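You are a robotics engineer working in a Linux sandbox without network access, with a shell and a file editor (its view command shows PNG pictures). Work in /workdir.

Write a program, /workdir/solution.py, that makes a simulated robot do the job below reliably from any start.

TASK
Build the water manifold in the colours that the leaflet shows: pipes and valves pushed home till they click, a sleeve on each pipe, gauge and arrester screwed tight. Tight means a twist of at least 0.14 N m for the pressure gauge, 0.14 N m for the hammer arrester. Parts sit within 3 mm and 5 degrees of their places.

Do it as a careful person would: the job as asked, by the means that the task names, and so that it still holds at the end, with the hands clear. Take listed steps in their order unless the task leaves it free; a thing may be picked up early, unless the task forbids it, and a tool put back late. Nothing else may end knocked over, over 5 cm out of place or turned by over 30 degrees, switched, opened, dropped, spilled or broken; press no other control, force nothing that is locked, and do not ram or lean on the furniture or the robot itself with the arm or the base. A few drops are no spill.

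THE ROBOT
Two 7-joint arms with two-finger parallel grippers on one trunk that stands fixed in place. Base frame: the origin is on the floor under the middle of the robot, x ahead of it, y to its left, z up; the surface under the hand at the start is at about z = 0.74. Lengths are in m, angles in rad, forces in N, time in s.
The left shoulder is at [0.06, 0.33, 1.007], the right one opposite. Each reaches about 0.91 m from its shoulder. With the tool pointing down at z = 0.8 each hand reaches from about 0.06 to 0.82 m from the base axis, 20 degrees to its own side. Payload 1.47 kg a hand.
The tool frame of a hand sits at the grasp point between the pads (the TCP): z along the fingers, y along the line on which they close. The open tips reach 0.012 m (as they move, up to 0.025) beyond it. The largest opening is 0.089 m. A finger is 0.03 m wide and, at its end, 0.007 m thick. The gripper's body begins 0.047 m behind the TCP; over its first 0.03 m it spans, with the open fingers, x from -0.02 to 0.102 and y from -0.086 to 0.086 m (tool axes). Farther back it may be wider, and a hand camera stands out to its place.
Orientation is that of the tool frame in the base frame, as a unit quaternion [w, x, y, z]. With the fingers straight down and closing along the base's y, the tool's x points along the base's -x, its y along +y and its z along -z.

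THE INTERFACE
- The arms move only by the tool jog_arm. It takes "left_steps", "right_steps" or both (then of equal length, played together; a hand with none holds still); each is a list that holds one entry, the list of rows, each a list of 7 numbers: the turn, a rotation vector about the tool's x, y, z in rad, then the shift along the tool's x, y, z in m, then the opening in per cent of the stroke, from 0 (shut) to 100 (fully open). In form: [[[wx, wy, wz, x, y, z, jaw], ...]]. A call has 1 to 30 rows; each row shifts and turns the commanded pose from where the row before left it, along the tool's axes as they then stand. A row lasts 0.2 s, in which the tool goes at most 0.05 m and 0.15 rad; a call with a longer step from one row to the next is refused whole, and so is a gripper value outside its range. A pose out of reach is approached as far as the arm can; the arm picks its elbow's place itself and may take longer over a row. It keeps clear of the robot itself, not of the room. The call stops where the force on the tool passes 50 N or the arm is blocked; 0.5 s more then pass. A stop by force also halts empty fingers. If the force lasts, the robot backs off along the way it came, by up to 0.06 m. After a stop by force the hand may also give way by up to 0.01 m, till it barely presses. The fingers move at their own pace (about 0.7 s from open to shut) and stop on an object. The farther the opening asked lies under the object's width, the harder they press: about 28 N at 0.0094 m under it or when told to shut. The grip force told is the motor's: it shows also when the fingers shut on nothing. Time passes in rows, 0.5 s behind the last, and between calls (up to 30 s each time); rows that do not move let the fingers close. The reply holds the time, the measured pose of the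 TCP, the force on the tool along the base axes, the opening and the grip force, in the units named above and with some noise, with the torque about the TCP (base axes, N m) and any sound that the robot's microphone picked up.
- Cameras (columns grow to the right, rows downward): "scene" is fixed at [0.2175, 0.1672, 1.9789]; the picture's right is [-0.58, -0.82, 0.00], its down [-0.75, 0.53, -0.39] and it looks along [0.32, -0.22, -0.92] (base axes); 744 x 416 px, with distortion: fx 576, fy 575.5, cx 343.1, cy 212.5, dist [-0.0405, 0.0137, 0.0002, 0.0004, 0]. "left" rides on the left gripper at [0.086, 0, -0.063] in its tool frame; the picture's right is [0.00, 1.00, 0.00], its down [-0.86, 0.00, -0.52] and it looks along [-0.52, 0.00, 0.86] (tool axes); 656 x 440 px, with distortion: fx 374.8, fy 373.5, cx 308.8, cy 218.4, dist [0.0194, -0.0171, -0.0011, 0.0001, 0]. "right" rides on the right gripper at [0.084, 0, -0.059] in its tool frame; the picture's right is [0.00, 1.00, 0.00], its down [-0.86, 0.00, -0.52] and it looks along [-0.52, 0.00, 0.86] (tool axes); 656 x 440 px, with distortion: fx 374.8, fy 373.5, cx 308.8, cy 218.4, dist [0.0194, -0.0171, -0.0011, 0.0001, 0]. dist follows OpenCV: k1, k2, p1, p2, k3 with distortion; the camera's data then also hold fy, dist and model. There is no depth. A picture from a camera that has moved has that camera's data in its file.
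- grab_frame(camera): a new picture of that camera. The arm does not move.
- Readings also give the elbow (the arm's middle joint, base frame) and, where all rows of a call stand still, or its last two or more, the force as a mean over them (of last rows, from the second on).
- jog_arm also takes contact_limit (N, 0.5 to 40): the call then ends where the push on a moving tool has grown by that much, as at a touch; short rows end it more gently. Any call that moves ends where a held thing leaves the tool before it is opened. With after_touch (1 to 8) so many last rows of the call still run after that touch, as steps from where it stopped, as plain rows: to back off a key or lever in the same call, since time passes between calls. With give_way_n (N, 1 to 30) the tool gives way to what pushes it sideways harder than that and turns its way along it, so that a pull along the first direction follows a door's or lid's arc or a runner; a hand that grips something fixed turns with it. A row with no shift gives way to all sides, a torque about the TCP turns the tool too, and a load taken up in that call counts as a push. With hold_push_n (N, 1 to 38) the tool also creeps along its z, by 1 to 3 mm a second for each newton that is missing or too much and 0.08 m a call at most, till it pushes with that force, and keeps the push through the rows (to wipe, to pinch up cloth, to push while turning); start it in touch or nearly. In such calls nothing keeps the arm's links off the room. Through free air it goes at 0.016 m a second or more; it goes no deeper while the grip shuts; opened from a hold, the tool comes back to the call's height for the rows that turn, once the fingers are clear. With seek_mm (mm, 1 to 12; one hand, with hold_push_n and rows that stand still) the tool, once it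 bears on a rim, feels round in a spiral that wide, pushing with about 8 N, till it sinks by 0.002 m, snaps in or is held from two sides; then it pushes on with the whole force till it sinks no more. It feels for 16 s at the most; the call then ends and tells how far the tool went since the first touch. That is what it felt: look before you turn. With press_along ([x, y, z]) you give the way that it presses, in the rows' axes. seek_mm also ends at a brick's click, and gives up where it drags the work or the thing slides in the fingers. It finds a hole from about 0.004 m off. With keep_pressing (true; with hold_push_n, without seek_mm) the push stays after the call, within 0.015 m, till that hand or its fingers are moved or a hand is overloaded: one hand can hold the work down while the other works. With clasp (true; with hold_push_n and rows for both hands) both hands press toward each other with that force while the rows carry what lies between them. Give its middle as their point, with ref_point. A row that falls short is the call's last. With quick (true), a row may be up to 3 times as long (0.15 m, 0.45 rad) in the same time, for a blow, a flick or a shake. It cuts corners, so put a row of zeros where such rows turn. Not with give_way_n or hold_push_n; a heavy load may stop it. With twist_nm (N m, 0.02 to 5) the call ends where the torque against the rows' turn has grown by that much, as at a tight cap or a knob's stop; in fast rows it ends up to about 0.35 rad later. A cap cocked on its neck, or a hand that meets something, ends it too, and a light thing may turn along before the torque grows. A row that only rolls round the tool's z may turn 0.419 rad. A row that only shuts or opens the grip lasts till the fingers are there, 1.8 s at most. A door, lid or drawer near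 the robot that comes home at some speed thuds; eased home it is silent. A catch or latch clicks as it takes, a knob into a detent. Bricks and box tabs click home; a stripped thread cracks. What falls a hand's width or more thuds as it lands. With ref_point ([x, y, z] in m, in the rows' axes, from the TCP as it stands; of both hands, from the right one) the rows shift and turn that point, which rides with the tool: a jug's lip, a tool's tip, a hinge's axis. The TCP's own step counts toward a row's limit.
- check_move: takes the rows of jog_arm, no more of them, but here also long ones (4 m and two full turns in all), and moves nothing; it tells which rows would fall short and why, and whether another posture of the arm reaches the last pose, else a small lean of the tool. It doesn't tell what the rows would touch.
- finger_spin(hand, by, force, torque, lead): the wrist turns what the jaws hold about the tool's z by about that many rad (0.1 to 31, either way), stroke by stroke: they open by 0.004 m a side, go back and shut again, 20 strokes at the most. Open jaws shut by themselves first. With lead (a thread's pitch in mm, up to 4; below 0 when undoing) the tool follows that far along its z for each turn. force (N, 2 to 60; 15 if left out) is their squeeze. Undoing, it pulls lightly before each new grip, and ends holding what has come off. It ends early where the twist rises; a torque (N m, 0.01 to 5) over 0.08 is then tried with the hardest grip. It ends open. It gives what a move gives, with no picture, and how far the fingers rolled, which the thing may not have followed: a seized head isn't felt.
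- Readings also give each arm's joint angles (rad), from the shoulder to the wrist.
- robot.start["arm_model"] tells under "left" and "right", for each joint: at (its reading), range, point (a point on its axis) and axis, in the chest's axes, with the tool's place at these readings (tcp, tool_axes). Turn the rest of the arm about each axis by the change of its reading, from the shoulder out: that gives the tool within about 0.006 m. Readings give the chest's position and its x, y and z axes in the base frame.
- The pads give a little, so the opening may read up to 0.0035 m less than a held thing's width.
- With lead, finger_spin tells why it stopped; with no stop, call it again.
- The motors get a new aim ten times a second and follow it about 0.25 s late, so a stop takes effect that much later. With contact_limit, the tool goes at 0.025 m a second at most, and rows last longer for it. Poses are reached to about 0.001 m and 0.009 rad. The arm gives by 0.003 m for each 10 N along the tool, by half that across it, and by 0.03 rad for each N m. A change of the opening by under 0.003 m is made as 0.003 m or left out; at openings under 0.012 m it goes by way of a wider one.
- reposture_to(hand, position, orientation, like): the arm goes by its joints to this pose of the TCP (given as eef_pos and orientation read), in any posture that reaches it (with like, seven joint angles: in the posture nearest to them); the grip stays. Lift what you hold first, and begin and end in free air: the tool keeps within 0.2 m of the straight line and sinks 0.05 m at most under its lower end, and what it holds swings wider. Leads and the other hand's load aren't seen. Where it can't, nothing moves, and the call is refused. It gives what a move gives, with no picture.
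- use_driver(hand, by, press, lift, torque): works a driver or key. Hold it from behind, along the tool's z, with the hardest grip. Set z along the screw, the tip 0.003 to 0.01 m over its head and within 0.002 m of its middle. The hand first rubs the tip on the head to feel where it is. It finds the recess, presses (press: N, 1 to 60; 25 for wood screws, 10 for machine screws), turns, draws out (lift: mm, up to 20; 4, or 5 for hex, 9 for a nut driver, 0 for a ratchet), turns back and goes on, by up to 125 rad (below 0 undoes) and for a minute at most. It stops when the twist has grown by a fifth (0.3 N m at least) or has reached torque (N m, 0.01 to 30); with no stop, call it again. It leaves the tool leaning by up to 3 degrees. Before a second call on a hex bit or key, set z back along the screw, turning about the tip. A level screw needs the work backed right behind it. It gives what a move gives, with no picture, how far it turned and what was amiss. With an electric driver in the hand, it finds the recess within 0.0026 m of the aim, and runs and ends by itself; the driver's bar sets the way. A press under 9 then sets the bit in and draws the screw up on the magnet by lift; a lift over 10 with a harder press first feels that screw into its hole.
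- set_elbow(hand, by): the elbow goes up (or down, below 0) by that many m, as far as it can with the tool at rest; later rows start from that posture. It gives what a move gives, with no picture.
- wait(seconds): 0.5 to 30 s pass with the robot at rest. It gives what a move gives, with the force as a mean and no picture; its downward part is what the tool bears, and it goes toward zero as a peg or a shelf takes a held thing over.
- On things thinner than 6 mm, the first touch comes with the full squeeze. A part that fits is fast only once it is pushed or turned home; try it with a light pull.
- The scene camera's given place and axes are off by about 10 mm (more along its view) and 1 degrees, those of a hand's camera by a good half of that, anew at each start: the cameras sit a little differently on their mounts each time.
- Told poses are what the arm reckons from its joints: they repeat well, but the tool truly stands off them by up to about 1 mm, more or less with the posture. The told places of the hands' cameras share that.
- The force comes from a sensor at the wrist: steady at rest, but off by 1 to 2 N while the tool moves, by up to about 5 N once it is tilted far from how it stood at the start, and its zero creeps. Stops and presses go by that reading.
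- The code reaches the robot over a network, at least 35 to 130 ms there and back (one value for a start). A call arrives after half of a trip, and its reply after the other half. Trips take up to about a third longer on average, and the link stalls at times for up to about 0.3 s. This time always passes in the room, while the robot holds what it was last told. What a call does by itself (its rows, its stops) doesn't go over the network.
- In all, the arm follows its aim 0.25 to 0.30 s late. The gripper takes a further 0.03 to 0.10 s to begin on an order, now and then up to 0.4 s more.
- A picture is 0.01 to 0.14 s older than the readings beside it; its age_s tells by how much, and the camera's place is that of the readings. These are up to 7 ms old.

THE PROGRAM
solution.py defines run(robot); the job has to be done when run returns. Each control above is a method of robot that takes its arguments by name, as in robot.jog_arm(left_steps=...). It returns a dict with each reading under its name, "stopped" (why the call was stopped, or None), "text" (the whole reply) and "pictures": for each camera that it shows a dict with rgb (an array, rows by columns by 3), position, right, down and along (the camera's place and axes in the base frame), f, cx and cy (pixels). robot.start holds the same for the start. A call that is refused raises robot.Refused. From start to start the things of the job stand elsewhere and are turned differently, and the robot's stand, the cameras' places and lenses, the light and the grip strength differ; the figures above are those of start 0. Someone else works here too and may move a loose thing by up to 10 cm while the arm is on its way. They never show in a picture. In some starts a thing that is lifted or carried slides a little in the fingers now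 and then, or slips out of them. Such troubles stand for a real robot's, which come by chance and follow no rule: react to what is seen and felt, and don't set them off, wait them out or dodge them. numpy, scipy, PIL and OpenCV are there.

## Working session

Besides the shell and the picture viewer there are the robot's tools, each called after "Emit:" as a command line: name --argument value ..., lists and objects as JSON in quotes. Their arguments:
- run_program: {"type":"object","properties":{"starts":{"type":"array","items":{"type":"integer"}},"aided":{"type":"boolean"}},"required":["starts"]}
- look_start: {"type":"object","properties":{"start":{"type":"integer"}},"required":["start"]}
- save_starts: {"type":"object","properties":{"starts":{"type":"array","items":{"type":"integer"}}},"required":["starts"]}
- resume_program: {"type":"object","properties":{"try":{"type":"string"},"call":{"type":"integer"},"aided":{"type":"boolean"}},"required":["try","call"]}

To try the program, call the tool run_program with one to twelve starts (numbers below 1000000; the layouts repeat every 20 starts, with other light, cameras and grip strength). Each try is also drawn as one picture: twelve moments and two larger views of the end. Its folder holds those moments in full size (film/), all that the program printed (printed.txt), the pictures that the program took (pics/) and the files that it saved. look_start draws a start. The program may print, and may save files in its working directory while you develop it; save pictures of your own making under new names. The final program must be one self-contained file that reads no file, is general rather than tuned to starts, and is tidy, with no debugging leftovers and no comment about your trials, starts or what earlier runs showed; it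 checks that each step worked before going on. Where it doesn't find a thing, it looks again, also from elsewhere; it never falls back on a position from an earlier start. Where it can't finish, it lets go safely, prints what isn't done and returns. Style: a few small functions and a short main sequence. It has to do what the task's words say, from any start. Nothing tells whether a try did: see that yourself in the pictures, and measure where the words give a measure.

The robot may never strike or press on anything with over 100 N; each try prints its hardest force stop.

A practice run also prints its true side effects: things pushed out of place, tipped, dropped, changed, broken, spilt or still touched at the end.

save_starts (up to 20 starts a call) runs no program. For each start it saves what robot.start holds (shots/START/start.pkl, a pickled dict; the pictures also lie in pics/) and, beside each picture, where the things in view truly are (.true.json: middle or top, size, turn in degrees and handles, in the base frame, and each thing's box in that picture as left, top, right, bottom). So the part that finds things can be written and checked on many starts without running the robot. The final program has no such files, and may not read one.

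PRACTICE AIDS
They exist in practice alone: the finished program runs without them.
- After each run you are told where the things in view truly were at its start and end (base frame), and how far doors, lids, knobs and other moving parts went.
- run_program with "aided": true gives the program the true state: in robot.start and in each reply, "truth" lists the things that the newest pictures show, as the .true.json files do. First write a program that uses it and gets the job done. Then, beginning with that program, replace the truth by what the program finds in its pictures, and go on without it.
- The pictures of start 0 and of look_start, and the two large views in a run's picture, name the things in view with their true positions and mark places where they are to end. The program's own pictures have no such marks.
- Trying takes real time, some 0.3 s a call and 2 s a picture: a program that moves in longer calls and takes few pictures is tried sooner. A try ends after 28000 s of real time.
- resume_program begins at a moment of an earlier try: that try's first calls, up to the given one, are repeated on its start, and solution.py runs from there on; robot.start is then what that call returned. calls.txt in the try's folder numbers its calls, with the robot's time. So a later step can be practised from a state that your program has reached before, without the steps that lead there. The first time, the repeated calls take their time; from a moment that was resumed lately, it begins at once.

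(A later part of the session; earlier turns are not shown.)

```bash
cd /workdir; cat src/a_base.py src/b_arm.py
```

```text
"""Builds the water manifold shown on the leaflet.

The hand cameras are calibrated on the bench, and every thing is found by fitting its shape to
their pictures. Each part is then looked at again, taken, stood upright in a free spot where that
is needed, fitted and checked.
"""
import itertools
from collections import namedtuple
from functools import cache, cached_property, partial

import cv2
import numpy as np
from scipy.optimize import least_squares
from scipy.sparse.csgraph import dijkstra
from scipy.spatial.transform import Rotation

TABLE = 0.74
STROKE = 0.089
UP = np.array([0.0, 0.0, 1.0])
RAD = np.pi / 180

# Ranges of hue, saturation and brightness, in pictures that are balanced to a grey bench.
PALETTE = {
    "red": (-25, 15, 0.28, 2, 0.15, 3), "orange": (14, 32, 0.35, 2, 0.2, 3), "copper": (12, 30, 0.22, 2, 0.15, 3),
    "brass": (34, 62, 0.33, 2, 0.12, 3), "yellow": (46, 70, 0.35, 2, 0.2, 3), "green": (95, 175, 0.18, 2, 0.1, 3),
    "blue": (205, 250, 0.32, 2, 0.15, 3), "white": (185, 260, 0.06, 0.3, 0.5, 3),
    "grey": (185, 260, 0.07, 0.35, 0.15, 3), "black": (-90, 450, -1, 0.45, -1, 0.5), "wood": (20, 52, 0.09, 0.45, 0.4, 3),
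    "shade": (-90, 450, -1, 2, -1, 0.9)}
MATERIALS = [*PALETTE, "any"]


class Setback(Exception):
    """A step did not work out and has to be tried anew."""


# ---------------------------------------------------------------- geometry

def unit(v):
    v = np.asarray(v, float)
    return v / np.maximum(np.linalg.norm(v, axis=-1, keepdims=True), 1e-12)


def frame(place=(0, 0, 0), turn=(0, 0, 0)):
    """Poses as 4 x 4 matrices, from their places and rotation vectors."""
    place, turn = np.broadcast_arrays(np.asarray(place, float), np.asarray(turn, float))
    pose = np.tile(np.eye(4), (*place.shape[:-1], 1, 1))
    pose[..., :3, :3] = Rotation.from_rotvec(turn.reshape(-1, 3).copy()).as_matrix().reshape(*turn.shape, 3)
    pose[..., :3, 3] = place
    return pose


def along(axis, amounts):
    return np.multiply.outer(amounts, np.eye(3)[axis])


def turn_of(matrix):
    return Rotation.from_matrix(matrix[..., :3, :3]).as_rotvec()


def carry(pose, points):
    """Points (N x 3) given in one or many poses, in the frame that holds those poses."""
    return points @ np.swapaxes(pose[..., :3, :3], -1, -2) + pose[..., None, :3, 3]


def raised(pose, height):
    return frame(along(2, height)) @ pose


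def gap(a, b):
    return float(np.linalg.norm(a[:3, 3] - b[:3, 3]))


def heading(v):
    return np.arctan2(v[..., 1], v[..., 0])


def leaning(yaw, lean, place=(0, 0, 0)):
    """The tool pointing down, its camera toward yaw, then swung up toward yaw by lean."""
    return frame(place, along(2, yaw)) @ frame(turn=along(1, -lean)) @ frame(turn=(np.pi, 0, 0))


def finger_reach(opening):
    """How far the finger tips stand beyond the TCP: they swing on links."""
    return np.sqrt(0.055 ** 2 - (opening / 2 - 0.009) ** 2) - 0.0304


# ---------------------------------------------------------------- arms

class Chain:
    """The kinematics of one arm, for many postures at once."""
    EASY = np.array([0, 0, 0, 1.7, 0, 1.0, 0])
    PULL = np.array([0.0, 0.02, 0.3, 0.02, 0.08, 0.02, 0.05])

    def __init__(self, start, hand):
        model = start["arm_model"][hand]
        chest = frame(start["chest position"], turn_of(np.transpose(start["chest axes"])))
        self.at, self.range = np.array(model["at"]), np.array(model["range"])
        self.points = carry(chest, np.array(model["point"]))
        self.axes = unit(np.array(model["axis"]) @ chest[:3, :3].T)
        self.tool = chest @ frame(model["tcp"], turn_of(np.transpose(model["tool_axes"])))
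        self.cross = [np.cross(np.eye(3), axis) for axis in self.axes]
        self.sense = np.sign(self.axes[0, 2])

    def forward(self, joints):
        """The tool's poses, and a point on and the direction of every joint's axis."""
        link = np.tile(np.eye(4), (len(joints), 1, 1))
        points, axes = [], []
        for j, cross in enumerate(self.cross):
            points.append(link[:, :3, :3] @ self.points[j] + link[:, :3, 3])
            axes.append(link[:, :3, :3] @ self.axes[j])
            angle = (joints[:, j] - self.at[j])[:, None, None]
            link[:, :3, :3] = link[:, :3, :3] @ (np.eye(3) + np.sin(angle) * cross
                                                 + (1 - np.cos(angle)) * cross @ cross)
            link[:, :3, 3] = points[-1] - link[:, :3, :3] @ self.points[j]
        return link @ self.tool, np.stack(points, 1), np.stack(axes, 1)

    def follow(self, poses, joints, rounds=20, ease=0):
        """The postures near `joints` that reach the poses, and which of them do."""
        for k in range(rounds):
            tool, points, axes = self.forward(joints)
            miss = np.hstack([poses[:, :3, 3] - tool[:, :3, 3],
                              0.25 * turn_of(poses[:, :3, :3] @ tool[:, :3, :3].transpose(0, 2, 1))])
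            rates = np.concatenate([np.cross(axes, tool[:, None, :3, 3] - points), 0.25 * axes], 2)
            jacobian = rates.transpose(0, 2, 1)
            inverse = rates @ np.linalg.inv(jacobian @ rates + (2e-3 if k < rounds - 10 else 1e-4) * np.eye(6))
            drift = (k < ease) * 2 * self.PULL * (self.EASY - joints)
            step = drift + (inverse @ (miss[..., None] - jacobian @ drift[..., None]))[..., 0]
            step /= np.maximum(1, np.abs(step).max(1, keepdims=True) / 0.4)
            joints = np.clip(joints + step, self.range[:, 0] + 0.12, self.range[:, 1] - 0.12)
        return joints, np.linalg.norm(miss, axis=1) < 4e-4

    def solve(self, poses):
        """An elbow-up posture for each pose and its strain, which is infinite out of reach."""
        away = poses[:, :3, 3] - 0.2 * poses[:, :3, 2] - self.points[0]
        bearing = np.arctan2(away[:, 1], away[:, 0])
        roll = bearing - np.arctan2(-poses[:, 0, 1], poses[:, 1, 1]) - np.pi
        guess = np.tile(self.EASY, (len(poses), 1))
        guess[:, 0] = self.sense * bearing
        guess[:, 6] = self.sense * ((roll + np.pi) % (2 * np.pi) - np.pi)
        joints, reached = self.follow(poses, guess, rounds=40, ease=25)
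        return joints, np.where(reached, self.strain(joints), np.inf)

    def lift(self, tools, heights, slant):
        """The tool's poses so much higher, with the wrist leaning in toward the shoulder by `slant` rad for each m."""
        tools = raised(tools, heights)
        across = np.cross(unit((tools[:, :3, 3] - self.points[0]) * (1, 1, 0)), UP)
        return nudged(tools, np.hstack([0 * across, across * slant * np.reshape(heights, (-1, 1))]))

    def strain(self, joints):
        room = np.minimum(joints - self.range[:, 0], self.range[:, 1] - joints)
        return (((joints - self.EASY) ** 2 * self.PULL).sum(1) + 6 * (np.maximum(0, 0.6 - room) ** 2).sum(1)
                + 3 * np.maximum(0, 0.9 - joints[:, 3]) ** 2 + 3 * np.maximum(0, 0.4 - np.abs(joints[:, 5])) ** 2)


class Arm:
    """One arm with its hand and camera. It keeps the pose that was last commanded."""

    def __init__(self, robot, hand):
        self.robot, self.hand = robot, hand
        self.side = 1 if hand == "left" else -1
        self.chain = Chain(robot.start, hand)
        self.rest = self.chain.solve(leaning(0, 0.3, (0.33, 0.48 * self.side, 1.1))[None])[0][0]
        self.mount_error, self.bench_colour = np.zeros(6), None
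        self.held, self.grip, self.told = None, None, ""
        self.read(robot.start)
        self.aim, self.jaw = self.pose, self.opening

    def read(self, reply):
        w, x, y, z = reply[self.hand + "_orientation"]
        self.pose = frame(reply[self.hand + "_eef_pos"], Rotation.from_quat([x, y, z, w]).as_rotvec())
        self.joints = np.array(reply[self.hand + "_joint angles"])
        self.force = np.array(reply[self.hand + "_wrist_force"])
        self.opening = reply[self.hand + "_opening"]
        self.stopped = bool(reply["stopped"]) or "out of reach" in reply["text"]
        self.told += reply["text"]

    def call(self, control, **arguments):
        """Works a control of the robot and notices when a held part is gone."""
        try:
            self.read(getattr(self.robot, control)(**arguments))
        except self.robot.Refused as refusal:
            raise Setback(f"the robot refused: {refusal}")
        if self.stopped:
            self.aim = self.pose
        if self.held and self.opening < 0.006:
            self.held.pose, self.held, self.aim = None, None, self.pose
            raise Setback("it slipped out of the fingers")

    def jog(self, steps, **options):
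        jaw = float(np.clip(100 * self.jaw / STROKE, 0, 100))
        self.call("jog_arm", **{self.hand + "_steps": [[[*map(float, step), jaw] for step in steps]]}, **options)

    def move(self, goal, step=0.025, pause=0, **options):
        """Goes straight to the goal; tells whether it got there without a stop."""
        turn = turn_of(np.linalg.inv(self.aim) @ goal)
        count = int(max(1, np.ceil(gap(self.aim, goal) / step), np.ceil(np.linalg.norm(turn) / 0.1)))
        shift = self.aim[:3, :3].T @ (goal[:3, 3] - self.aim[:3, 3]) / count
        steps = [[*turn / count, *shift @ frame(turn=turn * k / count)[:3, :3]] for k in range(count)]
        steps += [np.zeros(6)] * pause
        for k in range(0, len(steps), 30):
            self.jog(steps[k:k + 30], **options)
            if self.stopped:
                return False
        self.aim = goal
        return True

    def feel_down(self, goal, slowly=0.012):
        """Goes down to the goal, the last of the way slowly; tells whether it met nothing."""
        if self.aim[2, 3] > goal[2, 3] + slowly and not self.move(raised(goal, slowly), 0.005, contact_limit=4):
            return False
        return not slowly or self.move(goal, 0.0012, contact_limit=3)

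    def repose(self, joints):
        """Goes to a posture by a straight line in joint space."""
        goal = self.chain.forward(joints[None])[0][0]
        x, y, z, w = Rotation.from_matrix(goal[:3, :3]).as_quat().tolist()
        self.call("reposture_to", hand=self.hand, position=goal[:3, 3].tolist(), orientation=[w, x, y, z],
                  like=joints.tolist())
        if self.stopped:
            raise Setback("the arm was stopped on its way")
        self.aim = goal

    def seek_hole(self):
        self.jog(np.zeros((3, 6)), hold_push_n=8, press_along=(-self.pose[2, :3]).tolist(), seek_mm=4)
        self.aim = self.pose

    def bear_down(self, force):
        """Presses harder and harder, yielding sideways, till something snaps or the force is reached."""
        for _ in range(20):
            if "snap" in self.told or self.force[2] > force:
                break
            deeper = np.clip(0.0003 * (force + 5 - self.force[2]), 0.001, 0.005)
            if not self.move(frame((*0.0002 * self.force[:2], -deeper)) @ self.aim, 0.003, pause=1):
                break
        self.move(self.aim, pause=3)

    def set_jaw(self, opening):
        if opening != self.jaw:
            self.jaw = opening
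            self.move(self.aim)

    def look(self):
        self.move(self.aim)
        return Picture(self.robot.grab_frame(camera=self.hand)["pictures"][self.hand], self)
```

```bash
cd /workdir; cat src/c_picture.py src/d_shape.py src/e_models.py
```

```text
# ---------------------------------------------------------------- pictures

class Picture:
    """A hand camera's picture without distortion, and where it was taken from."""

    def __init__(self, shot, arm):
        self.arm, self.tool, self.opening, self.known = arm, arm.pose, arm.opening, []
        self.lens = np.array([[shot["f"], 0, shot["cx"]], [0, shot["fy"], shot["cy"]], [0, 0, 1]])
        self.rgb = cv2.undistort(shot["rgb"], self.lens, np.array(shot["dist"], float))
        self.told = frame(shot["position"], turn_of(np.transpose([shot["right"], shot["down"], shot["along"]])))

    @property
    def camera(self):
        return self.told @ frame(self.arm.mount_error[:3], self.arm.mount_error[3:])

    def project(self, points):
        """The pixels of points in the base frame, and their depths."""
        camera = self.camera
        local = (points - camera[:3, 3]) @ (camera[:3, :3] @ self.lens.T)
        depth = np.maximum(local[..., 2], 1e-3)
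        return local[..., :2] / depth[..., None], depth

    def rays(self, pixels):
        return unit(np.column_stack([pixels, np.ones(len(pixels))]) @ np.linalg.inv(self.lens).T)

    def on_plane(self, pixels, height):
        camera = self.camera
        rays = self.rays(pixels) @ camera[:3, :3].T
        return camera[:3, 3] + rays * ((height - camera[2, 3]) / np.minimum(rays[:, 2:], -0.05))

    @cached_property
    def evidence(self):
        """For each material, how much each pixel speaks for (up to 100) or against it."""
        colours = np.float32(cv2.GaussianBlur(np.float32(self.rgb), (0, 0), 0.6) / self.arm.bench_colour)
        hue, saturation, brightness = cv2.split(cv2.cvtColor(colours, cv2.COLOR_RGB2HSV))
        values = np.array([(hue + 45) % 360 - 45, saturation, brightness])
        maps = np.zeros((len(MATERIALS), *hue.shape), np.int8)
        for layer, ranges in zip(maps, np.reshape([*PALETTE.values()], (-1, 3, 2, 1, 1))):
            inside = np.minimum(values - ranges[:, 0], ranges[:, 1] - values) * [[[30]], [[3000]], [[1200]]]
            layer[:] = np.clip(inside.min(0), -100, 100)
        blue, grey = maps[MATERIALS.index("blue")], maps[MATERIALS.index("grey")]
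        blue[(blue < 0) & (grey > 0)] = 0
        return maps

    @cached_property
    def slopes(self):
        """For each pixel, how the colour changes there: a complex number of size up to 1, at twice the angle."""
        logs = cv2.GaussianBlur(np.log(np.float32(self.rgb) + 15), (0, 0), 1.1)
        change = cv2.Sobel(logs, -1, 1, 0) + 1j * cv2.Sobel(logs, -1, 0, 1)
        strength = (np.abs(change) ** 2).sum(2)
        return (change ** 2).sum(2) / (strength + 0.02 + 5 * np.median(strength))

    @cached_property
    def depth(self):
        """How far the view is free of the fingers and of the things that were accounted for."""
        depth = np.full(self.rgb.shape[:2], -1, np.float32)
        depth[3:-3, 3:-3] = 9
        for prism in finger_shape(self.opening).prisms:
            self.draw(prism, self.tool, depth)
        return depth

    def draw(self, prism, pose, depth):
        """Enters a prism in the depth map; gives the pixels that it covers, with a margin."""
        pixels, depths = self.project(carry(pose, np.vstack([prism.low, prism.high])))
        mask = np.zeros(depth.shape, np.uint8)
        if depths.min() > 0.005:
            hull = cv2.convexHull(np.int32(np.round(pixels)))
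            v, u = np.nonzero(cv2.fillConvexPoly(mask, hull, 1))
            rays, eye = self.rays(np.column_stack([u, v])), np.linalg.inv(pose) @ self.camera
            depth[v, u] = np.minimum(depth[v, u], prism.entry(eye[:3, 3], rays @ eye[:3, :3].T) * rays[:, 2])
            cv2.polylines(mask, [hull], True, 1, 7)
        return np.nonzero(mask)

    def account_for(self, thing):
        """Lets a known thing hide what is behind it and claim the pixels that look like it."""
        if thing.pose is not None and thing not in self.known:
            self.known.append(thing)
            claimed = np.zeros(self.depth.shape, bool)
            for prism in thing.shape.prisms:
                inside = self.draw(prism, thing.pose, self.depth)
                kin = [MATERIALS.index(name) for name in (prism.material, *["white"] * (prism.material == "blue"))]
                claimed[inside] |= self.evidence[(kin, *np.array(inside)[..., None])].max(1) > -50
            self.evidence[:, claimed] = np.minimum(self.evidence[:, claimed], 0)

    def index(self, pixels):
        height, width = self.rgb.shape[:2]
        return (np.int32(np.clip(pixels[..., 1] + 0.5, 0, height - 1)),
                np.int32(np.clip(pixels[..., 0] + 0.5, 0, width - 1)))


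def matched_rays(pictures):
    """Marks that show in two pictures: the two told camera poses and the two rays of each."""
    finder, marks, pairs = cv2.SIFT_create(contrastThreshold=0.008, enable_precise_upscale=True), [], []
    for picture in pictures:
        grey = cv2.cvtColor(picture.rgb, cv2.COLOR_RGB2GRAY)
        lit = cv2.erode(np.uint8(cv2.blur(grey, (7, 7)) > 0.4 * np.median(grey)), np.ones((9, 9)))
        spots, looks = finder.detectAndCompute(grey, lit)
        pixels = np.array([spot.pt for spot in spots])
        marks.append((picture, picture.rays(pixels), picture.on_plane(pixels, TABLE), looks))
    for (one, rays_a, spots_a, looks_a), (two, rays_b, spots_b, looks_b) in itertools.combinations(marks, 2):
        near = np.uint8(np.linalg.norm(spots_a[:, None] - spots_b, axis=2) < 0.05)
        for match in cv2.BFMatcher().knnMatch(looks_a, looks_b, k=2, mask=near):
            if len(match) == 2 and match[0].distance < 0.7 * match[1].distance:
                pairs.append((one.told, two.told, rays_a[match[0].queryIdx], rays_b[match[0].trainIdx]))
    return [np.array(column) for column in zip(*pairs)]


def calibrate(arm, pictures):
    """Finds how the camera sits on its mount: rays to one mark must meet, and the finger tips be in their place."""
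    arm.bench_colour = np.median(np.vstack([picture.rgb[:280:4, ::4] for picture in pictures]), axis=(0, 1))
    poses_a, poses_b, rays_a, rays_b = matched_rays(pictures)

    def misses(error, bench_weight=1):
        first, second = (poses @ frame(error[:3], error[3:]) for poses in (poses_a, poses_b))
        a, b = (first[:, :3, :3] @ rays_a[..., None])[..., 0], (second[:, :3, :3] @ rays_b[..., None])[..., 0]
        base, normal = second[:, :3, 3] - first[:, :3, 3], np.cross(a, b)
        sine = np.linalg.norm(normal, axis=1)
        height = first[:, 2, 3] + a[:, 2] * (np.cross(base, b) * normal).sum(1) / sine ** 2
        return 1000 * np.concatenate([(unit(normal) * base).sum(1), bench_weight * sine * (height - TABLE)])

    def pivoted(turn):
        return np.append(told - frame(turn=turn)[:3, :3] @ seen, turn)

    solve = partial(least_squares, loss="cauchy", x_scale=0.01)
    for scale, bench_weight in ((3, 0), (1, 0), (1, 1), (0.4, 1)):
        arm.mount_error = solve(misses, arm.mount_error, f_scale=scale, args=(bench_weight,)).x
    told, seen = np.median([sight_fingers(picture) for picture in pictures], axis=0)
    arm.mount_error = pivoted(solve(lambda turn: misses(pivoted(turn)), arm.mount_error[3:], f_scale=0.4).x)


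def sight_fingers(picture):
    """The point between the finger tips in the camera's axes: as the robot tells it, and as the picture shows it."""
    tool = settle(tip_shape(picture.opening), picture.tool, [picture], np.diag([0.002, 0.002, 0.001, 0, 0, 0]))[0]
    del picture.depth
    return [(np.linalg.inv(camera) @ pose)[:3, 3] for camera, pose in ((picture.told, picture.tool), (picture.camera, tool))]


# ---------------------------------------------------------------- shapes

class Prism:
    """A prism along the z of `pose`, given in mm; with many sides it is a cylinder."""

    def __init__(self, material, radius, low, high, sides=24, at=(0, 0, 0), turn=(0, 0, 0), weight=1.0):
        self.material, self.sides, self.weight = material, sides, weight
        self.pose = frame(np.array(at) / 1000, np.array(turn) * RAD)
        angles = 2 * np.pi * np.arange(sides) / sides
        flats = np.column_stack([np.cos(angles), np.sin(angles)])
        ring = (flats + np.roll(flats, 1, 0)) / (1 + np.cos(angles[1])) * radius
        self.low, self.high = (carry(self.pose, np.column_stack([ring, np.full(sides, z)]) / 1000) for z in (low, high))
        self.normals = np.vstack([np.column_stack([flats, 0 * angles]), -UP, UP]) @ self.pose[:3, :3].T
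        self.offsets = (self.normals * np.vstack([self.low, self.low[0], self.high[0]])).sum(1)

    def entry(self, origins, ways):
        """How many `ways` from its origin each ray enters; infinite where it misses."""
        slope, depth = ways @ self.normals.T + 1e-12, self.offsets - origins @ self.normals.T
        enter = np.where(slope < 0, depth / slope, -np.inf).max(-1)
        return np.where(enter < np.where(slope > 0, depth / slope, np.inf).min(-1), enter, np.inf)

    def skin(self, grain):
        """Rows of point, normal and area, spread over the faces."""
        rows = []
        for k in range(self.sides):
            across, upward = self.low[(k + 1) % self.sides] - self.low[k], self.high[k] - self.low[k]
            points = (self.low[k] + spread(across, grain)[:, None] + spread(upward, grain)).reshape(-1, 3)
            area = np.linalg.norm(np.cross(across, upward)) / len(points)
            rows += [[*point, *self.normals[k], area] for point in points]
        sizes = np.ptp(self.low @ self.pose[:3, :3], axis=0)[:2, None] * self.pose[:3, :2].T
        grid = (spread(sizes[0], grain)[:, None] + spread(sizes[1], grain) - sizes.sum(0) / 2).reshape(-1, 3)
        area = np.linalg.norm(np.cross(*sizes)) / len(grid)
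        for ring, normal in ((self.low, self.normals[-2]), (self.high, self.normals[-1])):
            points = grid + ring.mean(0)
            rows += [[*point, *normal, area] for point in points if np.all(self.normals @ point < self.offsets + 1e-6)]
        return np.array(rows) * [1, 1, 1, 1, 1, 1, self.weight]

    def edges(self, grain):
        """Rows of point, direction, the normals of the two faces that meet, and whether they meet sharply."""
        rows = []
        for k, side in enumerate(self.normals[:-2]):
            after = (k + 1) % self.sides
            for a, b, other, sharp in ((self.low[k], self.low[after], self.normals[-2], True),
                                       (self.high[k], self.high[after], self.normals[-1], True),
                                       (self.low[k], self.high[k], self.normals[k - 1], self.sides == 4)):
                rows += [[*point, *unit(b - a), *side, *other, sharp] for point in a + spread(b - a, grain)]
        return np.array(rows)


def spread(span, grain):
    count = int(np.ceil(np.linalg.norm(span) / grain))
    return (np.arange(count)[:, None] + 0.5) / count * span


class Shape:
    """A rigid thing made of prisms."""
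    SIGHTS = unit([[np.cos(2.4 * k) * np.sqrt(1 - z * z), np.sin(2.4 * k) * np.sqrt(1 - z * z), z]
                   for k, z in enumerate(np.linspace(-0.995, 0.995, 200))])

    def __init__(self, prisms, grain=0.003):
        self.prisms, self.grain = prisms, grain
        self.corners = np.vstack([ring for prism in prisms for ring in (prism.low, prism.high)])

    def hidden(self, points, ways):
        """Whether the shape itself stands between the points and an eye that lies `ways` from them."""
        start = points + 20 * ways
        return np.any([prism.entry(start, -ways) < 20 - 5e-5 for prism in self.prisms], axis=0)

    def gather(self, sample):
        rows = [(sample(prism, self.grain), MATERIALS.index(prism.material)) for prism in self.prisms]
        return np.vstack([r for r, _ in rows]), np.concatenate([np.full(len(r), m) for r, m in rows])

    @cached_property
    def skin(self):
        return self.gather(Prism.skin)

    @cached_property
    def edges(self):
        return self.gather(Prism.edges)

    @cached_property
    def shown(self):
        """For each line of sight, the areas (mm2) of those points of the skin that are not hidden."""
        rows = self.skin[0]
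        shown = np.float32(self.SIGHTS @ rows[:, 3:6].T > 0) * rows[:, 6] * 1e6
        for areas, sight in zip(shown, self.SIGHTS):
            areas[areas > 0] *= ~self.hidden(rows[areas > 0, :3], sight)
        return shown

    def outline(self, eye):
        """The visible edges: their points, directions, and materials."""
        rows, materials = self.edges
        ways = unit(eye - rows[:, :3])
        first, second = (ways * rows[:, 6:9]).sum(1) > 0, (ways * rows[:, 9:12]).sum(1) > 0
        keep = np.flatnonzero((first != second) | (first & (rows[:, 12] > 0)))
        keep = keep[~self.hidden(rows[keep, :3] + 2e-4 * ways[keep], ways[keep])]
        return rows[keep, :3], rows[keep, 3:6], materials[keep]


BARS, PORTS, THREAD = {"red": 45, "blue": -45}, (90, 30, -30), -105


def pipe_shape(colour):
    return Shape([Prism(colour, 8, -44, 44), Prism("any", 7.2, -45, -44), Prism("white", 7.2, 44, 45),
                  Prism("any", 5.2, -45.1, 45.1), Prism("any", 8.05, -23.5, -22.5)])


def sleeve_shape(colour):
    pale = colour == "white"
    return Shape([Prism(colour, 11.5, -10, 9.9, weight=0.25 if pale else 1), Prism(colour, 11.5, 9.9, 10),
                  Prism("shade" if pale else colour, 8.6, -10.1, 10.1, weight=0.6)], grain=0.002)


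def valve_shape(colour):
    return Shape([Prism("brass", 13.5, -32, 32), Prism("any", 12.3, -35, 35), Prism(colour, 9, 34, 35.3, weight=3),
                  Prism("any", 8.5, -35.1, -34), Prism("brass", 3.5, 12, 21, 12, turn=(0, -90, 0)),
                  Prism(colour, 4.5, -18, 18, 12, at=(-24.5, 0, 0), weight=2)])


def gauge_shape(_):
    return Shape([Prism("brass", 6.6, -34, -23), Prism("brass", 8.5, -23, -10), Prism("black", 25, -10, 10),
                  Prism("white", 23.5, 9, 10.3), Prism("grey", 24.8, -10.1, -9)])


def arrester_shape(_):
    return Shape([Prism("brass", 6.6, -52, -41), Prism("brass", 11.5, -41, -31), Prism("copper", 11, -31, -22),
                  Prism("copper", 13, -22, 47), Prism("copper", 11, 47, 52)])


def port_shape(colour, at=(0, 0, 0)):
    return Shape([Prism("brass", 13, 50, 79, at=at), Prism(colour, 12.5, 79, 84, at=at), Prism("any", 9.5, 83, 84.1, at=at)],
                 grain=0.002)


def thread_shape(_, at=(0, 0, 0)):
    return Shape([Prism("brass", 11.2, 50, 72, at=at), Prism("any", 7.3, 71, 72.1, at=at)], grain=0.002)


def board_shape(_):
    prisms = [Prism("wood", (85, 170), 0, 12, 4), Prism("red", (10, 30), 11, 12.2, 4, at=(3, 30, 0)),
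              Prism("blue", (10, 30), 11, 12.2, 4, at=(-73, 30, 0))]
    prisms += [Prism("grey", (75, 9), 12, 22, 4, at=(0, y, 0)) for y in (122, -68)]
    for colour, x in BARS.items():
        bar = dict(at=(x, 0, 39), turn=(-90, 0, 0))
        prisms += [Prism("brass", 16, -128, 138, **bar), Prism("brass", 18, -138, -128, **bar),
                   Prism("brass", 20, 138, 157, **bar), Prism(colour, 14.5, 157, 168, **bar),
                   Prism(colour, 17.5, 114, 130, **bar), Prism(colour, 17.5, -76, -60, **bar)]
        prisms += thread_shape(None, (x, THREAD, 0)).prisms
        prisms += [prism for y in PORTS for prism in port_shape(colour, (x, y, 0)).prisms]
    return Shape(prisms, grain=0.008)


def rack_shape(_):
    return Shape([Prism("wood", (58, 108), 0, 30, 4)], grain=0.008)


def on_leaflet(right, up):
    """A point of the leaflet's face, in mm."""
    return up * np.sin(30 * RAD), -right, 2 + up * np.cos(30 * RAD)


def leaflet_shape(_):
    def patch(material, right, up, size, front):
        return Prism(material, size, front - 1, front, 4, at=on_leaflet(right, up), turn=(0, -60, 0))
    drawings = [patch("any", right, up, (22, 42), 0.1) for right in (-135, 0, 135) for up in (40, 128, 216)]
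    return Shape([patch("white", 0, 150, (150, 211.5), 0), patch("any", 0, 150, (150, 211.5), -1), *drawings,
                  patch("any", 135, 45.2, (30.8, 61.5), 0.2), Prism("any", (90, 222), 0, 1, 4, at=(95, 0, 0))], grain=0.008)


def tip_shape(opening):
    tip, half = 1000 * finger_reach(opening), 500 * opening
    return Shape([Prism("black", (15.2, thick / 2), tip - back, tip - front, 4, at=(0, side * (half + thick / 2), 0))
                  for side in (1, -1) for thick, front, back in ((2, 1, 30), (6.9, 2.1, 12))], grain=0.001)


def finger_shape(opening):
    tip, half = 1000 * finger_reach(opening), 500 * opening
    return Shape([Prism("black", (15.5, thick / 2), tip - back, tip - front, 4, at=(0, side * (half + thick / 2), 0))
                  for side in (1, -1) for thick, front, back in ((7.5, 0, 14), (14, 14, 40), (24, 40, 55), (45, 55, 75))],
                 grain=0.004)


# For each kind: its shape, the material that gives it away, and the ways it rests (tilt, roll about its axis).
KINDS = {
    "board": (board_shape, "blue", [(0, 0)]),
    "leaflet": (leaflet_shape, "white", [(0, 0)]),
    "rack": (rack_shape, "wood", [(0, 0)]),
    "port": (port_shape, None, [(0, 0)]),
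    "thread": (thread_shape, "brass", [(0, 0)]),
    "pipe": (pipe_shape, None, [(0, 0), (90, 0)]),
    "gauge": (gauge_shape, "black", [(0, 0), (52, 0), (90, 0), (180, 0)]),
    "arrester": (arrester_shape, "copper", [(0, 0), (90, 0), (180, 0)]),
    "valve": (valve_shape, None, [(0, 0), (90, 20), (90, 160), (180, 0)]),
    "sleeve": (sleeve_shape, None, [(0, 0), (90, 0)])}

# For each kind of part, the heights of its middle over the bench: where it meets its socket,
# how far it is lowered into it, and where it is home.
FITS = {"gauge": (0.106, 0.1003, 0.095), "arrester": (0.124, 0.1185, 0.1134), "pipe": (0.129, 0.1095, 0.106),
        "sleeve": (0.161, 0.101, 0.095), "valve": (0.186, 0.1665, 0.163)}
SCREWED = ("gauge", "arrester")
```

```bash
cd /workdir; cat src/f_fit.py src/g_things.py src/h_room.py
```

```text
# ---------------------------------------------------------------- fitting shapes to pictures

DICE = np.random.default_rng(0)


def nudged(poses, steps):
    """Poses shifted and turned about their own origins, along the base axes."""
    result = frame(turn=steps[..., 3:]) @ poses
    result[..., :3, 3] = poses[..., :3, 3] + steps[..., :3]
    return result


def support(shape, poses, pictures, count=400):
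    """For each pose: the pixels that agree with the pictures less those that don't, and all that show it."""
    rows, materials = shape.skin
    some = np.flatnonzero((materials != MATERIALS.index("any")) & shape.shown.any(0))
    stride = max(1, len(some) / count)
    some = some[np.int32(np.arange(0, len(some) - 0.5, stride))]
    points, normals, shown = rows[some, :3], rows[some, 3:6], shape.shown[:, some] * stride
    placed, (gain, seen) = carry(poses, points), np.zeros((2, len(poses)))
    for picture in pictures:
        near = np.flatnonzero(np.all(np.abs(picture.project(poses[:, :3, 3])[0] - picture.lens[:2, 2]) < 520, axis=1))
        eyes = ((picture.camera[:3, 3] - poses[near, None, :3, 3]) @ poses[near, :3, :3])[:, 0]
        pixels, depths = picture.project(placed[near])
        v, u = picture.index(pixels)
        facing = np.maximum(0, eyes @ normals.T - (points * normals).sum(1)) * (depths < picture.depth[v, u] + 0.003)
        areas = shown[np.argmax(eyes @ shape.SIGHTS.T, axis=1)] * facing * 0.14 / np.maximum(depths, 0.03) ** 3
        gain[near] += (areas * picture.evidence[materials[some], v, u]).sum(1) / 100
        seen[near] += areas.sum(1)
    return gain, seen


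def search(shape, poses, pictures, play):
    """The best pose near any of those given; the rows of `play` are the likely shifts and turns."""
    poses = poses[np.argsort(-support(shape, poses, pictures, 120)[0])]
    for keep, scale in ((24, 1), (12, 0.7), (6, 0.5), (3, 0.3), (2, 0.2), (1, 0.1)):
        poses = poses[:keep]
        steps = DICE.normal(size=(len(poses), 240 // max(len(poses), 2), 6)) @ play * scale
        steps[:, 0] = 0
        tried = nudged(poses[:, None], steps)
        gains = support(shape, tried.reshape(-1, 4, 4), pictures)[0].reshape(tried.shape[:2])
        poses = tried[np.arange(len(poses)), gains.argmax(1)][np.argsort(-gains.max(1))]
    return poses[0]


def edge_offsets(shape, pose, picture, span):
    """Points of the outline, their normals in the picture, how far along these (px) an edge shows, and how clearly."""
    points, ways, materials = shape.outline((np.linalg.inv(pose) @ picture.camera)[:3, 3])
    pixels, depths = picture.project(carry(pose, points))
    run = picture.project(carry(pose, points + 1e-4 * ways))[0] - pixels
    normals = unit(run[:, ::-1] * (1, -1))
    reach = np.clip(span * picture.lens[0, 0] / np.median(depths), 1.2, 12)
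    steps = np.arange(-np.ceil(reach) - 3, np.ceil(reach) + 3.1, 0.5)
    lines = np.float32(pixels[:, None] + steps[:, None] * normals[:, None])
    colours = cv2.remap(np.float32(picture.rgb), lines, None, cv2.INTER_LINEAR) / picture.arm.bench_colour
    change = np.linalg.norm(colours[:, 4:] - colours[:, :-4], axis=2)
    v, u = picture.index(lines)
    own = picture.evidence[materials[:, None], v, u]
    fits = 0.6 + 0.004 * np.maximum(own[:, 8:], own[:, :-8])
    before, peak, after = change[:, 1:-3], change[:, 2:-2], change[:, 3:-1]
    worth = (peak > before) * (peak >= after) * np.sqrt(peak) * fits * np.exp(-(steps[4:-4] / reach) ** 2)
    best = np.arange(len(points)), worth.argmax(1)
    offsets = steps[4:-4][best[1]] + 0.25 * ((after - before) / np.maximum(2 * peak - before - after, 1e-6))[best]
    free = (depths < picture.depth[v, u][:, np.abs(steps) <= 3].min(1) + 0.004) & (worth[best] > 0.1)
    clarity = np.minimum(worth[best] / 0.5, 1) ** 2 * np.linalg.norm(run, axis=1) * depths / 0.0375
    return points, normals, offsets, clarity * free


def polish(shape, pose, pictures, play, spans=(0.003, 0.002, 0.001, 0.001)):
    """Moves the pose, as far as `play` lets it, till the shape's outline lies on the pictures' edges."""
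    step = np.zeros(6)
    for span in spans:
        now = nudged(pose, step @ play)
        probes = nudged(pose, (step + 0.01 * np.eye(6)) @ play)
        rates, offsets, weights = [], [], []
        for picture in pictures:
            points, normals, offset, clarity = edge_offsets(shape, now, picture, span)
            moved = picture.project(carry(probes, points))[0] - picture.project(carry(now, points))[0]
            rates, offsets, weights = rates + [100 * (moved * normals).sum(2).T], offsets + [offset], weights + [clarity]
        rates, offsets, weights = np.vstack(rates), np.concatenate(offsets), np.concatenate(weights)
        change = np.zeros(6)
        for scale in (400 * span, 0.8, 0.5):
            weighted = rates.T * weights * 0.2 / (1 + ((offsets - rates @ change) / (0.3 + scale)) ** 2)
            change = np.linalg.solve(weighted @ rates + np.eye(6), weighted @ offsets - step)
        step += change
    return nudged(pose, step @ play)


def agreement(shape, pose, poses, pictures):
    """For poses near `pose`: the share of the outline that runs along edges of the pictures."""
    total, length = np.zeros(len(poses)), 0.5
    for picture in pictures:
        points, ways, _ = shape.outline((np.linalg.inv(pose) @ picture.camera)[:3, 3])
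        pixels, depths = picture.project(carry(pose, points))
        free = depths < picture.depth[picture.index(pixels)] + 0.004
        run = (picture.project(carry(pose, points + 1e-4 * ways))[0] - pixels)[free] @ (1, 1j)
        slopes = picture.slopes[picture.index(picture.project(carry(poses, points[free]))[0])]
        total -= (slopes @ (np.conj(run) ** 2 / (np.abs(run) + 1e-9))).real
        length += np.abs(run).sum()
    return total / length


def settle(shape, pose, pictures, play):
    """The pose within the play whose outline the pictures bear out best, and how well they do."""
    steps = np.zeros((1, 6))
    for scale, count in ((1.3, 1500), (0.4, 500), (0.15, 300)):
        steps = np.vstack([steps, DICE.choice(steps, count) + scale * DICE.normal(size=(count, 6)) * play.any(1)])
        worth = agreement(shape, pose, nudged(pose, steps @ play), pictures) - 0.015 * (steps ** 2).sum(1)
        steps = steps[np.argsort(-worth)[:8]]
    pose = polish(shape, nudged(pose, steps[0] @ play), pictures, 0.5 * play, spans=(0.0007, 0.0005))
    return pose, agreement(shape, pose, pose[None], pictures)[0]


# ---------------------------------------------------------------- things on the bench

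CELL, CORNER, CELLS = 0.0015, np.array([0.15, -0.81]), (700, 1080)
SLIDING = np.diag([0.004, 0.004, 0, 0, 0, 0.12])
OVER = frame(turn=(np.pi, 0, 0))
LOOSE = np.diag([0.004, 0.004, 0.004, 0.2, 0.2, 0.2])


def cells(points):
    index = np.int32(np.clip((points[..., :2] - CORNER) / CELL + 0.5, 0, np.subtract(CELLS, 1)))
    return index[..., 0], index[..., 1]


def on_bench(points):
    return (points[..., 0] > 0.28) & (points[..., 0] < 1.02) & (np.abs(points[..., 1]) < 0.66)


@cache
def shape_of(kind, colour):
    return KINDS[kind][0](colour)


class Thing:
    """A thing of the job and its pose, as far as that is known."""

    def __init__(self, kind, colour=None, pose=None):
        self.kind, self.colour, self.shape = kind, colour, shape_of(kind, colour)
        self.key = MATERIALS.index(colour or KINDS[kind][1])
        self.rests = np.array([frame(turn=(tilt * RAD, 0, 0)) @ frame(turn=roll * RAD * UP) for tilt, roll in KINDS[kind][2]])
        self.pose, self.drawn = pose, None
        self.home, self.socket, self.needs, self.fitted = None, None, None, False

    def __str__(self):
        return f"{self.colour or ''} {self.kind}".strip()

    def is_due(self):
        """Whether the part that has to be there before it is fitted."""
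        return self.socket is not None and (self.needs is None or self.needs.fitted)

    @property
    def top(self):
        """The point of its upper side over its middle."""
        back = np.linalg.inv(self.pose)
        return self.pose[:3, 3] + UP * (1 - min(prism.entry(back[:3, 2], -back[:3, 2]) for prism in self.shape.prisms))

    def patches(self):
        """The heights of its upper side, piece by piece, as windows of the bench's grid."""
        if self.drawn is None or self.drawn[0] is not self.pose:
            back, patches = np.linalg.inv(self.pose), []
            for prism in self.shape.prisms:
                rows, columns = cells(carry(self.pose, np.vstack([prism.low, prism.high])))
                window = np.s_[rows.min():rows.max() + 1, columns.min():columns.max() + 1]
                sky = np.dstack([np.mgrid[window].transpose(1, 2, 0) * CELL + CORNER, 2 + 0 * np.mgrid[window][0]])
                patches.append((window, 2 - prism.entry(carry(back, sky), -back[:3, 2])))
            self.drawn = self.pose, patches
        return self.drawn[1]

    def match(self, pictures):
        """How well the pictures bear out its pose, from -1 to 1; 0 where they don't show it."""
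        gain, seen = support(self.shape, self.pose[None], pictures)
        return gain[0] / (seen[0] + 0.1 * self.shape.shown[:, self.shape.skin[1] == self.key].sum(1).mean())

    def refine(self, pose, pictures, play):
        """Takes on the best pose near the one given; tells how well the edges and colours bear it out."""
        ways_up = [pose] + [pose @ OVER] * (self.kind == "valve")
        self.pose = search(self.shape, np.array(ways_up), pictures, play)
        showing = [picture for picture in pictures if self.match([picture]) > 0.05]
        if showing:
            self.pose = polish(self.shape, self.pose, showing, play)
        colours = self.match(pictures)
        return (agreement(self.shape, self.pose, self.pose[None], pictures)[0] + colours / 2) * (colours > 0.15)


def relief(things):
    """A map of heights over the bench."""
    heights = np.full(CELLS, TABLE, np.float32)
    for thing in things:
        for window, patch in thing.patches() if thing.pose is not None else ():
            heights[window] = np.maximum(heights[window], patch)
    return heights


def guesses(thing, pictures, floor, tumble, count=6000):
    """Poses on the floor that put the thing's telling material where some picture shows that material."""
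    sightings = []
    for picture in pictures:
        v, u = np.nonzero((picture.evidence[thing.key] > 50) & (picture.depth > 0.13))
        spots = picture.on_plane(np.column_stack([u, v]), TABLE + 0.02)
        sightings += [np.hstack([spots, picture.camera[:3, 3] - spots])[on_bench(spots)]]
    spots, ways = np.split(DICE.choice(np.vstack([*sightings, np.ones(6)]), count), 2, axis=1)
    yaws = DICE.uniform(-1, 1, count) * (0.5 if thing.kind == "leaflet" else np.pi)
    poses = frame(turn=along(2, yaws)) @ DICE.choice(thing.rests, count) @ frame(turn=DICE.normal(0, tumble, (count, 3)))
    skin, materials = thing.shape.skin
    marks = carry(poses, DICE.choice(skin[materials == thing.key, :3], (count, 1)))[:, 0]
    lowest = carry(poses, thing.shape.corners[::3])[..., 2].min(1)
    level = TABLE + (DICE.uniform(0, 0.07, count) if tumble else DICE.choice([0, 0, 0.012, 0.03], count))
    sunk = 0.022 * (thing.kind == "pipe") * (level > TABLE + 0.02) * (poses[:, 2, 2] > 0.999)
    poses[:, :3, 3] = spots - marks + ways * ((level - sunk - lowest + marks[:, 2] - spots[:, 2]) / ways[:, 2])[:, None]
    if tumble:
        points = carry(poses, skin[::len(skin) // 60, :3])
        borne = np.abs((points[..., 2] - floor[cells(points)]).min(1)) < 0.008
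    else:
        borne = np.abs(floor[cells(poses[:, :3, 3])] - level) < 0.002
    return poses[borne & on_bench(poses[:, :3, 3])]


def locate(thing, pictures, others):
    """Finds the thing among what the others don't account for; its pose is None where that fails."""
    def best_of(poses, play):
        if not len(poses):
            return 0, np.eye(4)
        return thing.refine(search(thing.shape, poses, pictures, play), pictures, play), thing.pose

    def distances(poses, pose):
        return np.linalg.norm(poses[:, :3, 3] - pose[:3, 3], axis=1)

    for picture, other in itertools.product(pictures, others):
        picture.account_for(other)
    floor = relief([other for other in others if other.kind in ("board", "rack")])
    resting = guesses(thing, pictures, floor, 0)
    resting = np.vstack([resting, [seat(thing, FITS[thing.kind][2])]]) if thing.is_due() else resting
    small = thing.kind in FITS
    poses, finds = np.vstack([resting, guesses(thing, pictures, floor, 0.5)]) if small else resting, [(0.55, None)]
    while len(finds) < 6 and finds[-1][0] < 0.85:
        likeness, pose = best_of(poses, LOOSE if small else 3 * SLIDING)
        level = best_of(resting[distances(resting, pose) < 0.025], SLIDING) if small else best_of(pose[None], SLIDING)
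        finds.append(level if level[0] > likeness - 0.08 else (likeness, pose))
        poses = poses[distances(poses, pose) > 0.04]
    thing.pose = max(finds, key=lambda find: find[0])[1]


# ---------------------------------------------------------------- room for the hand

# Balls that cover the hand (x, y, z, radius) and points on the fingers (x, outward, behind the tip).
PALM = np.array([*[(x, y, -55, 13) for x in (-12, 12) for y in (-40, -20, 0, 20, 40)], (0, -30, -80, 32), (0, 30, -80, 32),
                 (0, -15, -112, 46), (0, 15, -112, 46), (0, 0, -155, 50), (0, 0, -200, 50), (0, 0, -250, 55),
                 (90, 0, -78, 32), (60, 0, -115, 22)]) / 1000
FINGERS = np.array([(x, side * out, back, 1) for side in (1, -1) for x in (-15, -7.5, 0, 7.5, 15) for out, back in
                    ((0.01, 0), (7.5, 0), (7.5, 7), (0.01, 14), (14, 14), (14, 27), (24, 40), (45, 55), (45, 70))]) / 1000
SLANT = 1.4


def hand_balls(tools, openings, widths):
    """The hand at many poses; the finger tips are taken as far out as they get when they close to the widths."""
    balls = np.tile(np.vstack([FINGERS, PALM]), (len(tools), 1, 1))
    balls[:, :len(FINGERS), 1] += np.sign(FINGERS[:, 1]) * np.reshape(openings, (-1, 1)) / 2
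    balls[:, :len(FINGERS), 2] = finger_reach(np.reshape(widths, (-1, 1))) - FINGERS[:, 2]
    balls[..., :3] = carry(tools, balls[..., :3])
    return balls


def forearm_balls(arm, joints):
    points = arm.chain.forward(joints)[1]
    centres = points[:, 5:6] + np.array([[0], [0.25], [0.5], [0.75]]) * (points[:, 3:4] - points[:, 5:6])
    return np.dstack([centres, np.full(centres.shape[:2], 0.072)])


class Room:
    """The free room over the bench, from maps of the greatest height within growing distances."""
    REACHES = np.array([0, 1, 2, 3, 4, 6, 8, 11, 15, 20, 26, 34, 44, 56, 66])

    def __init__(self, things, clutter=0.0):
        heights, layers = np.maximum(relief(things), np.float32(TABLE + clutter)), []
        heights[heights < TABLE + 1e-4] = 0
        for reach in range(self.REACHES[-1] + 1):
            layers += [heights] * (reach in self.REACHES)
            heights = cv2.dilate(heights, cv2.getStructuringElement((cv2.MORPH_CROSS, cv2.MORPH_RECT)[reach % 2], (3, 3)))
        self.layers, self.inner = np.dstack(layers), np.float32([0, *(self.REACHES[:-1] + 0.5) * CELL])

    def distance(self, points):
        """How far points are from the things; below 0 inside them."""
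        above = np.float32(points[..., 2:3]) - self.layers[cells(points)]
        outside = np.sqrt((np.maximum(0, above) ** 2 + self.inner ** 2).min(-1))
        return np.minimum(outside, self.REACHES[-1] * CELL) + np.minimum(0, above[..., 0])

    def slack(self, arm, balls):
        """How far each set of balls stays from the things, the wall, the arm's own foot and the other arm at rest."""
        foot = np.linalg.norm(np.maximum(balls[..., :3] - arm.chain.points[1], (-9, -9, 0)), axis=-1) - 0.08
        other = np.maximum(arm.side * balls[..., 1] + 0.36, balls[..., 0] - 0.52)
        return (np.min([self.distance(balls), 1.05 - balls[..., 0], foot, other], axis=0) - balls[..., 3]).min(-1)

    def leeway(self, arm, joints):
        """The slack of the whole arm with what it holds, in many postures; the bench is given a wider berth."""
        tools = arm.chain.forward(joints)[0]
        balls = [hand_balls(tools, arm.opening if arm.held else STROKE, 0.02), forearm_balls(arm, joints)]
        if arm.held:
            skin = arm.held.shape.skin[0]
            points = carry(tools @ np.linalg.inv(arm.grip), skin[::len(skin) // 80, :3])
            balls.append(np.dstack([points, np.zeros(points.shape[:2])]))
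        balls = np.hstack(balls)
        return np.minimum(self.slack(arm, balls), ((balls[..., 2] - balls[..., 3]).min(1) - TABLE) / 4)

    def rate(self, arm, tools, openings, widths):
        """For each pose of the tool: how awkward it is (infinite if it can't be taken), and the posture."""
        costs, joints = np.full(len(tools), np.inf), np.zeros((len(tools), 7))
        wrists = tools[:, :3, 3] - 0.25 * tools[:, :3, 2]
        some = np.flatnonzero((tools[:, 2, 2] < -0.3) & (np.linalg.norm(wrists - arm.chain.points[0], axis=1) < 0.75))
        balls = hand_balls(tools[some], *(np.broadcast_to(size, len(tools))[some] for size in (openings, widths)))
        slack = np.where((balls[..., 2] - balls[..., 3]).min(1) > TABLE, self.slack(arm, balls), -1)
        some, slack = some[slack > 0], slack[slack > 0]
        if len(some):
            joints[some], strain = arm.chain.solve(tools[some])
            slack = np.minimum(slack, self.slack(arm, forearm_balls(arm, joints[some])))
            lifts = arm.chain.follow(arm.chain.lift(tools[some], 0.06, SLANT), joints[some], rounds=12)[1]
            costs[some] = np.where(lifts & (slack > 0), strain + 2.5 * np.exp(-np.abs(slack) / 0.004), np.inf)
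        return costs, joints

    def spots(self, near, count=5):
        """Free places on the front of the bench, apart from each other."""
        grid = np.array([(x, y, TABLE) for x in np.arange(0.39, 0.66, 0.015) for y in np.arange(-0.45, 0.46, 0.015)])
        free = self.distance(grid)
        worth = np.where(free > 0.045, free - 0.05 * np.abs(grid[:, 1] - near) - 0.15 * np.abs(grid[:, 0] - 0.43), -np.inf)
        spots = []
        while len(spots) < count and np.isfinite(worth.max()):
            spots.append(grid[worth.argmax()])
            worth[np.linalg.norm(grid - spots[-1], axis=1) < 0.08] = -np.inf
        return np.reshape(spots, (-1, 3))


def overhead(arm, room, tool, joints, least):
    """The lowest pose over the tool's where the hand is free, and its posture; straight over it where the arm reaches."""
    heights = least + np.arange(0, 0.2, 0.01)
    tools = np.vstack([arm.chain.lift(tool, heights, slant) for slant in (0, SLANT)])
    postures, reached = arm.chain.follow(tools, np.tile(joints, (len(tools), 1)))
    best = np.argmax(np.where(reached & (postures[:, 3] > 0.5), np.minimum(room.leeway(arm, postures), 0.014), -1))
    return tools[best], postures[best]


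def rise(arm, room, least=0.0):
    arm.move(overhead(arm, room, arm.pose, arm.joints, least)[0], 0.015)


def between(a, b, step):
    return np.linspace(a, b, int(np.ceil(np.abs(b - a).max() / step + 1e-6)) + 1)[1:]


def find_way(arm, room, goal):
    """Postures that lead to the goal on a short way that keeps clear of everything."""
    lifts, stops = np.array([0.04, 0.08, 0.14, 0.22]), [goal, arm.joints, arm.rest]
    for posture in (goal, arm.joints, (goal + arm.joints) / 2):
        tools = arm.chain.lift(arm.chain.forward(posture[None])[0], lifts, SLANT / 2)
        stops += [*arm.chain.follow(tools, np.tile(posture, (len(lifts), 1)))[0]]
    costs, leeways = np.linalg.norm(np.array(stops)[:, None] - stops, axis=2) + 0.15, {}
    while True:
        onward, way = dijkstra(costs, indices=0, return_predecessors=True)[1], [1]
        while way[-1]:
            way.append(onward[way[-1]])
        if leeways.keys() >= set(itertools.pairwise(way)):
            break
        for a, b in set(itertools.pairwise(way)) - leeways.keys():
            leeways[a, b] = room.leeway(arm, between(stops[a], stops[b], 0.02))
            costs[b, a] += 0.02 * np.exp((0.018 - leeways[a, b]) / 0.004).sum()
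    needed = min(0.006, room.leeway(arm, arm.joints[None])[0] - 0.001)
    if min(leeways[leg].min() for leg in itertools.pairwise(way)) < needed:
        raise Setback("there is no free way")
    return [stops[stop] for stop in way]


def travel(arm, room, goal):
    for leg in itertools.pairwise(find_way(arm, room, goal)):
        for posture in between(*leg, 1.2):
            arm.repose(posture)


def hover(arm, room, tool, joints, least):
    travel(arm, room, overhead(arm, room, tool, joints, least)[1])
```

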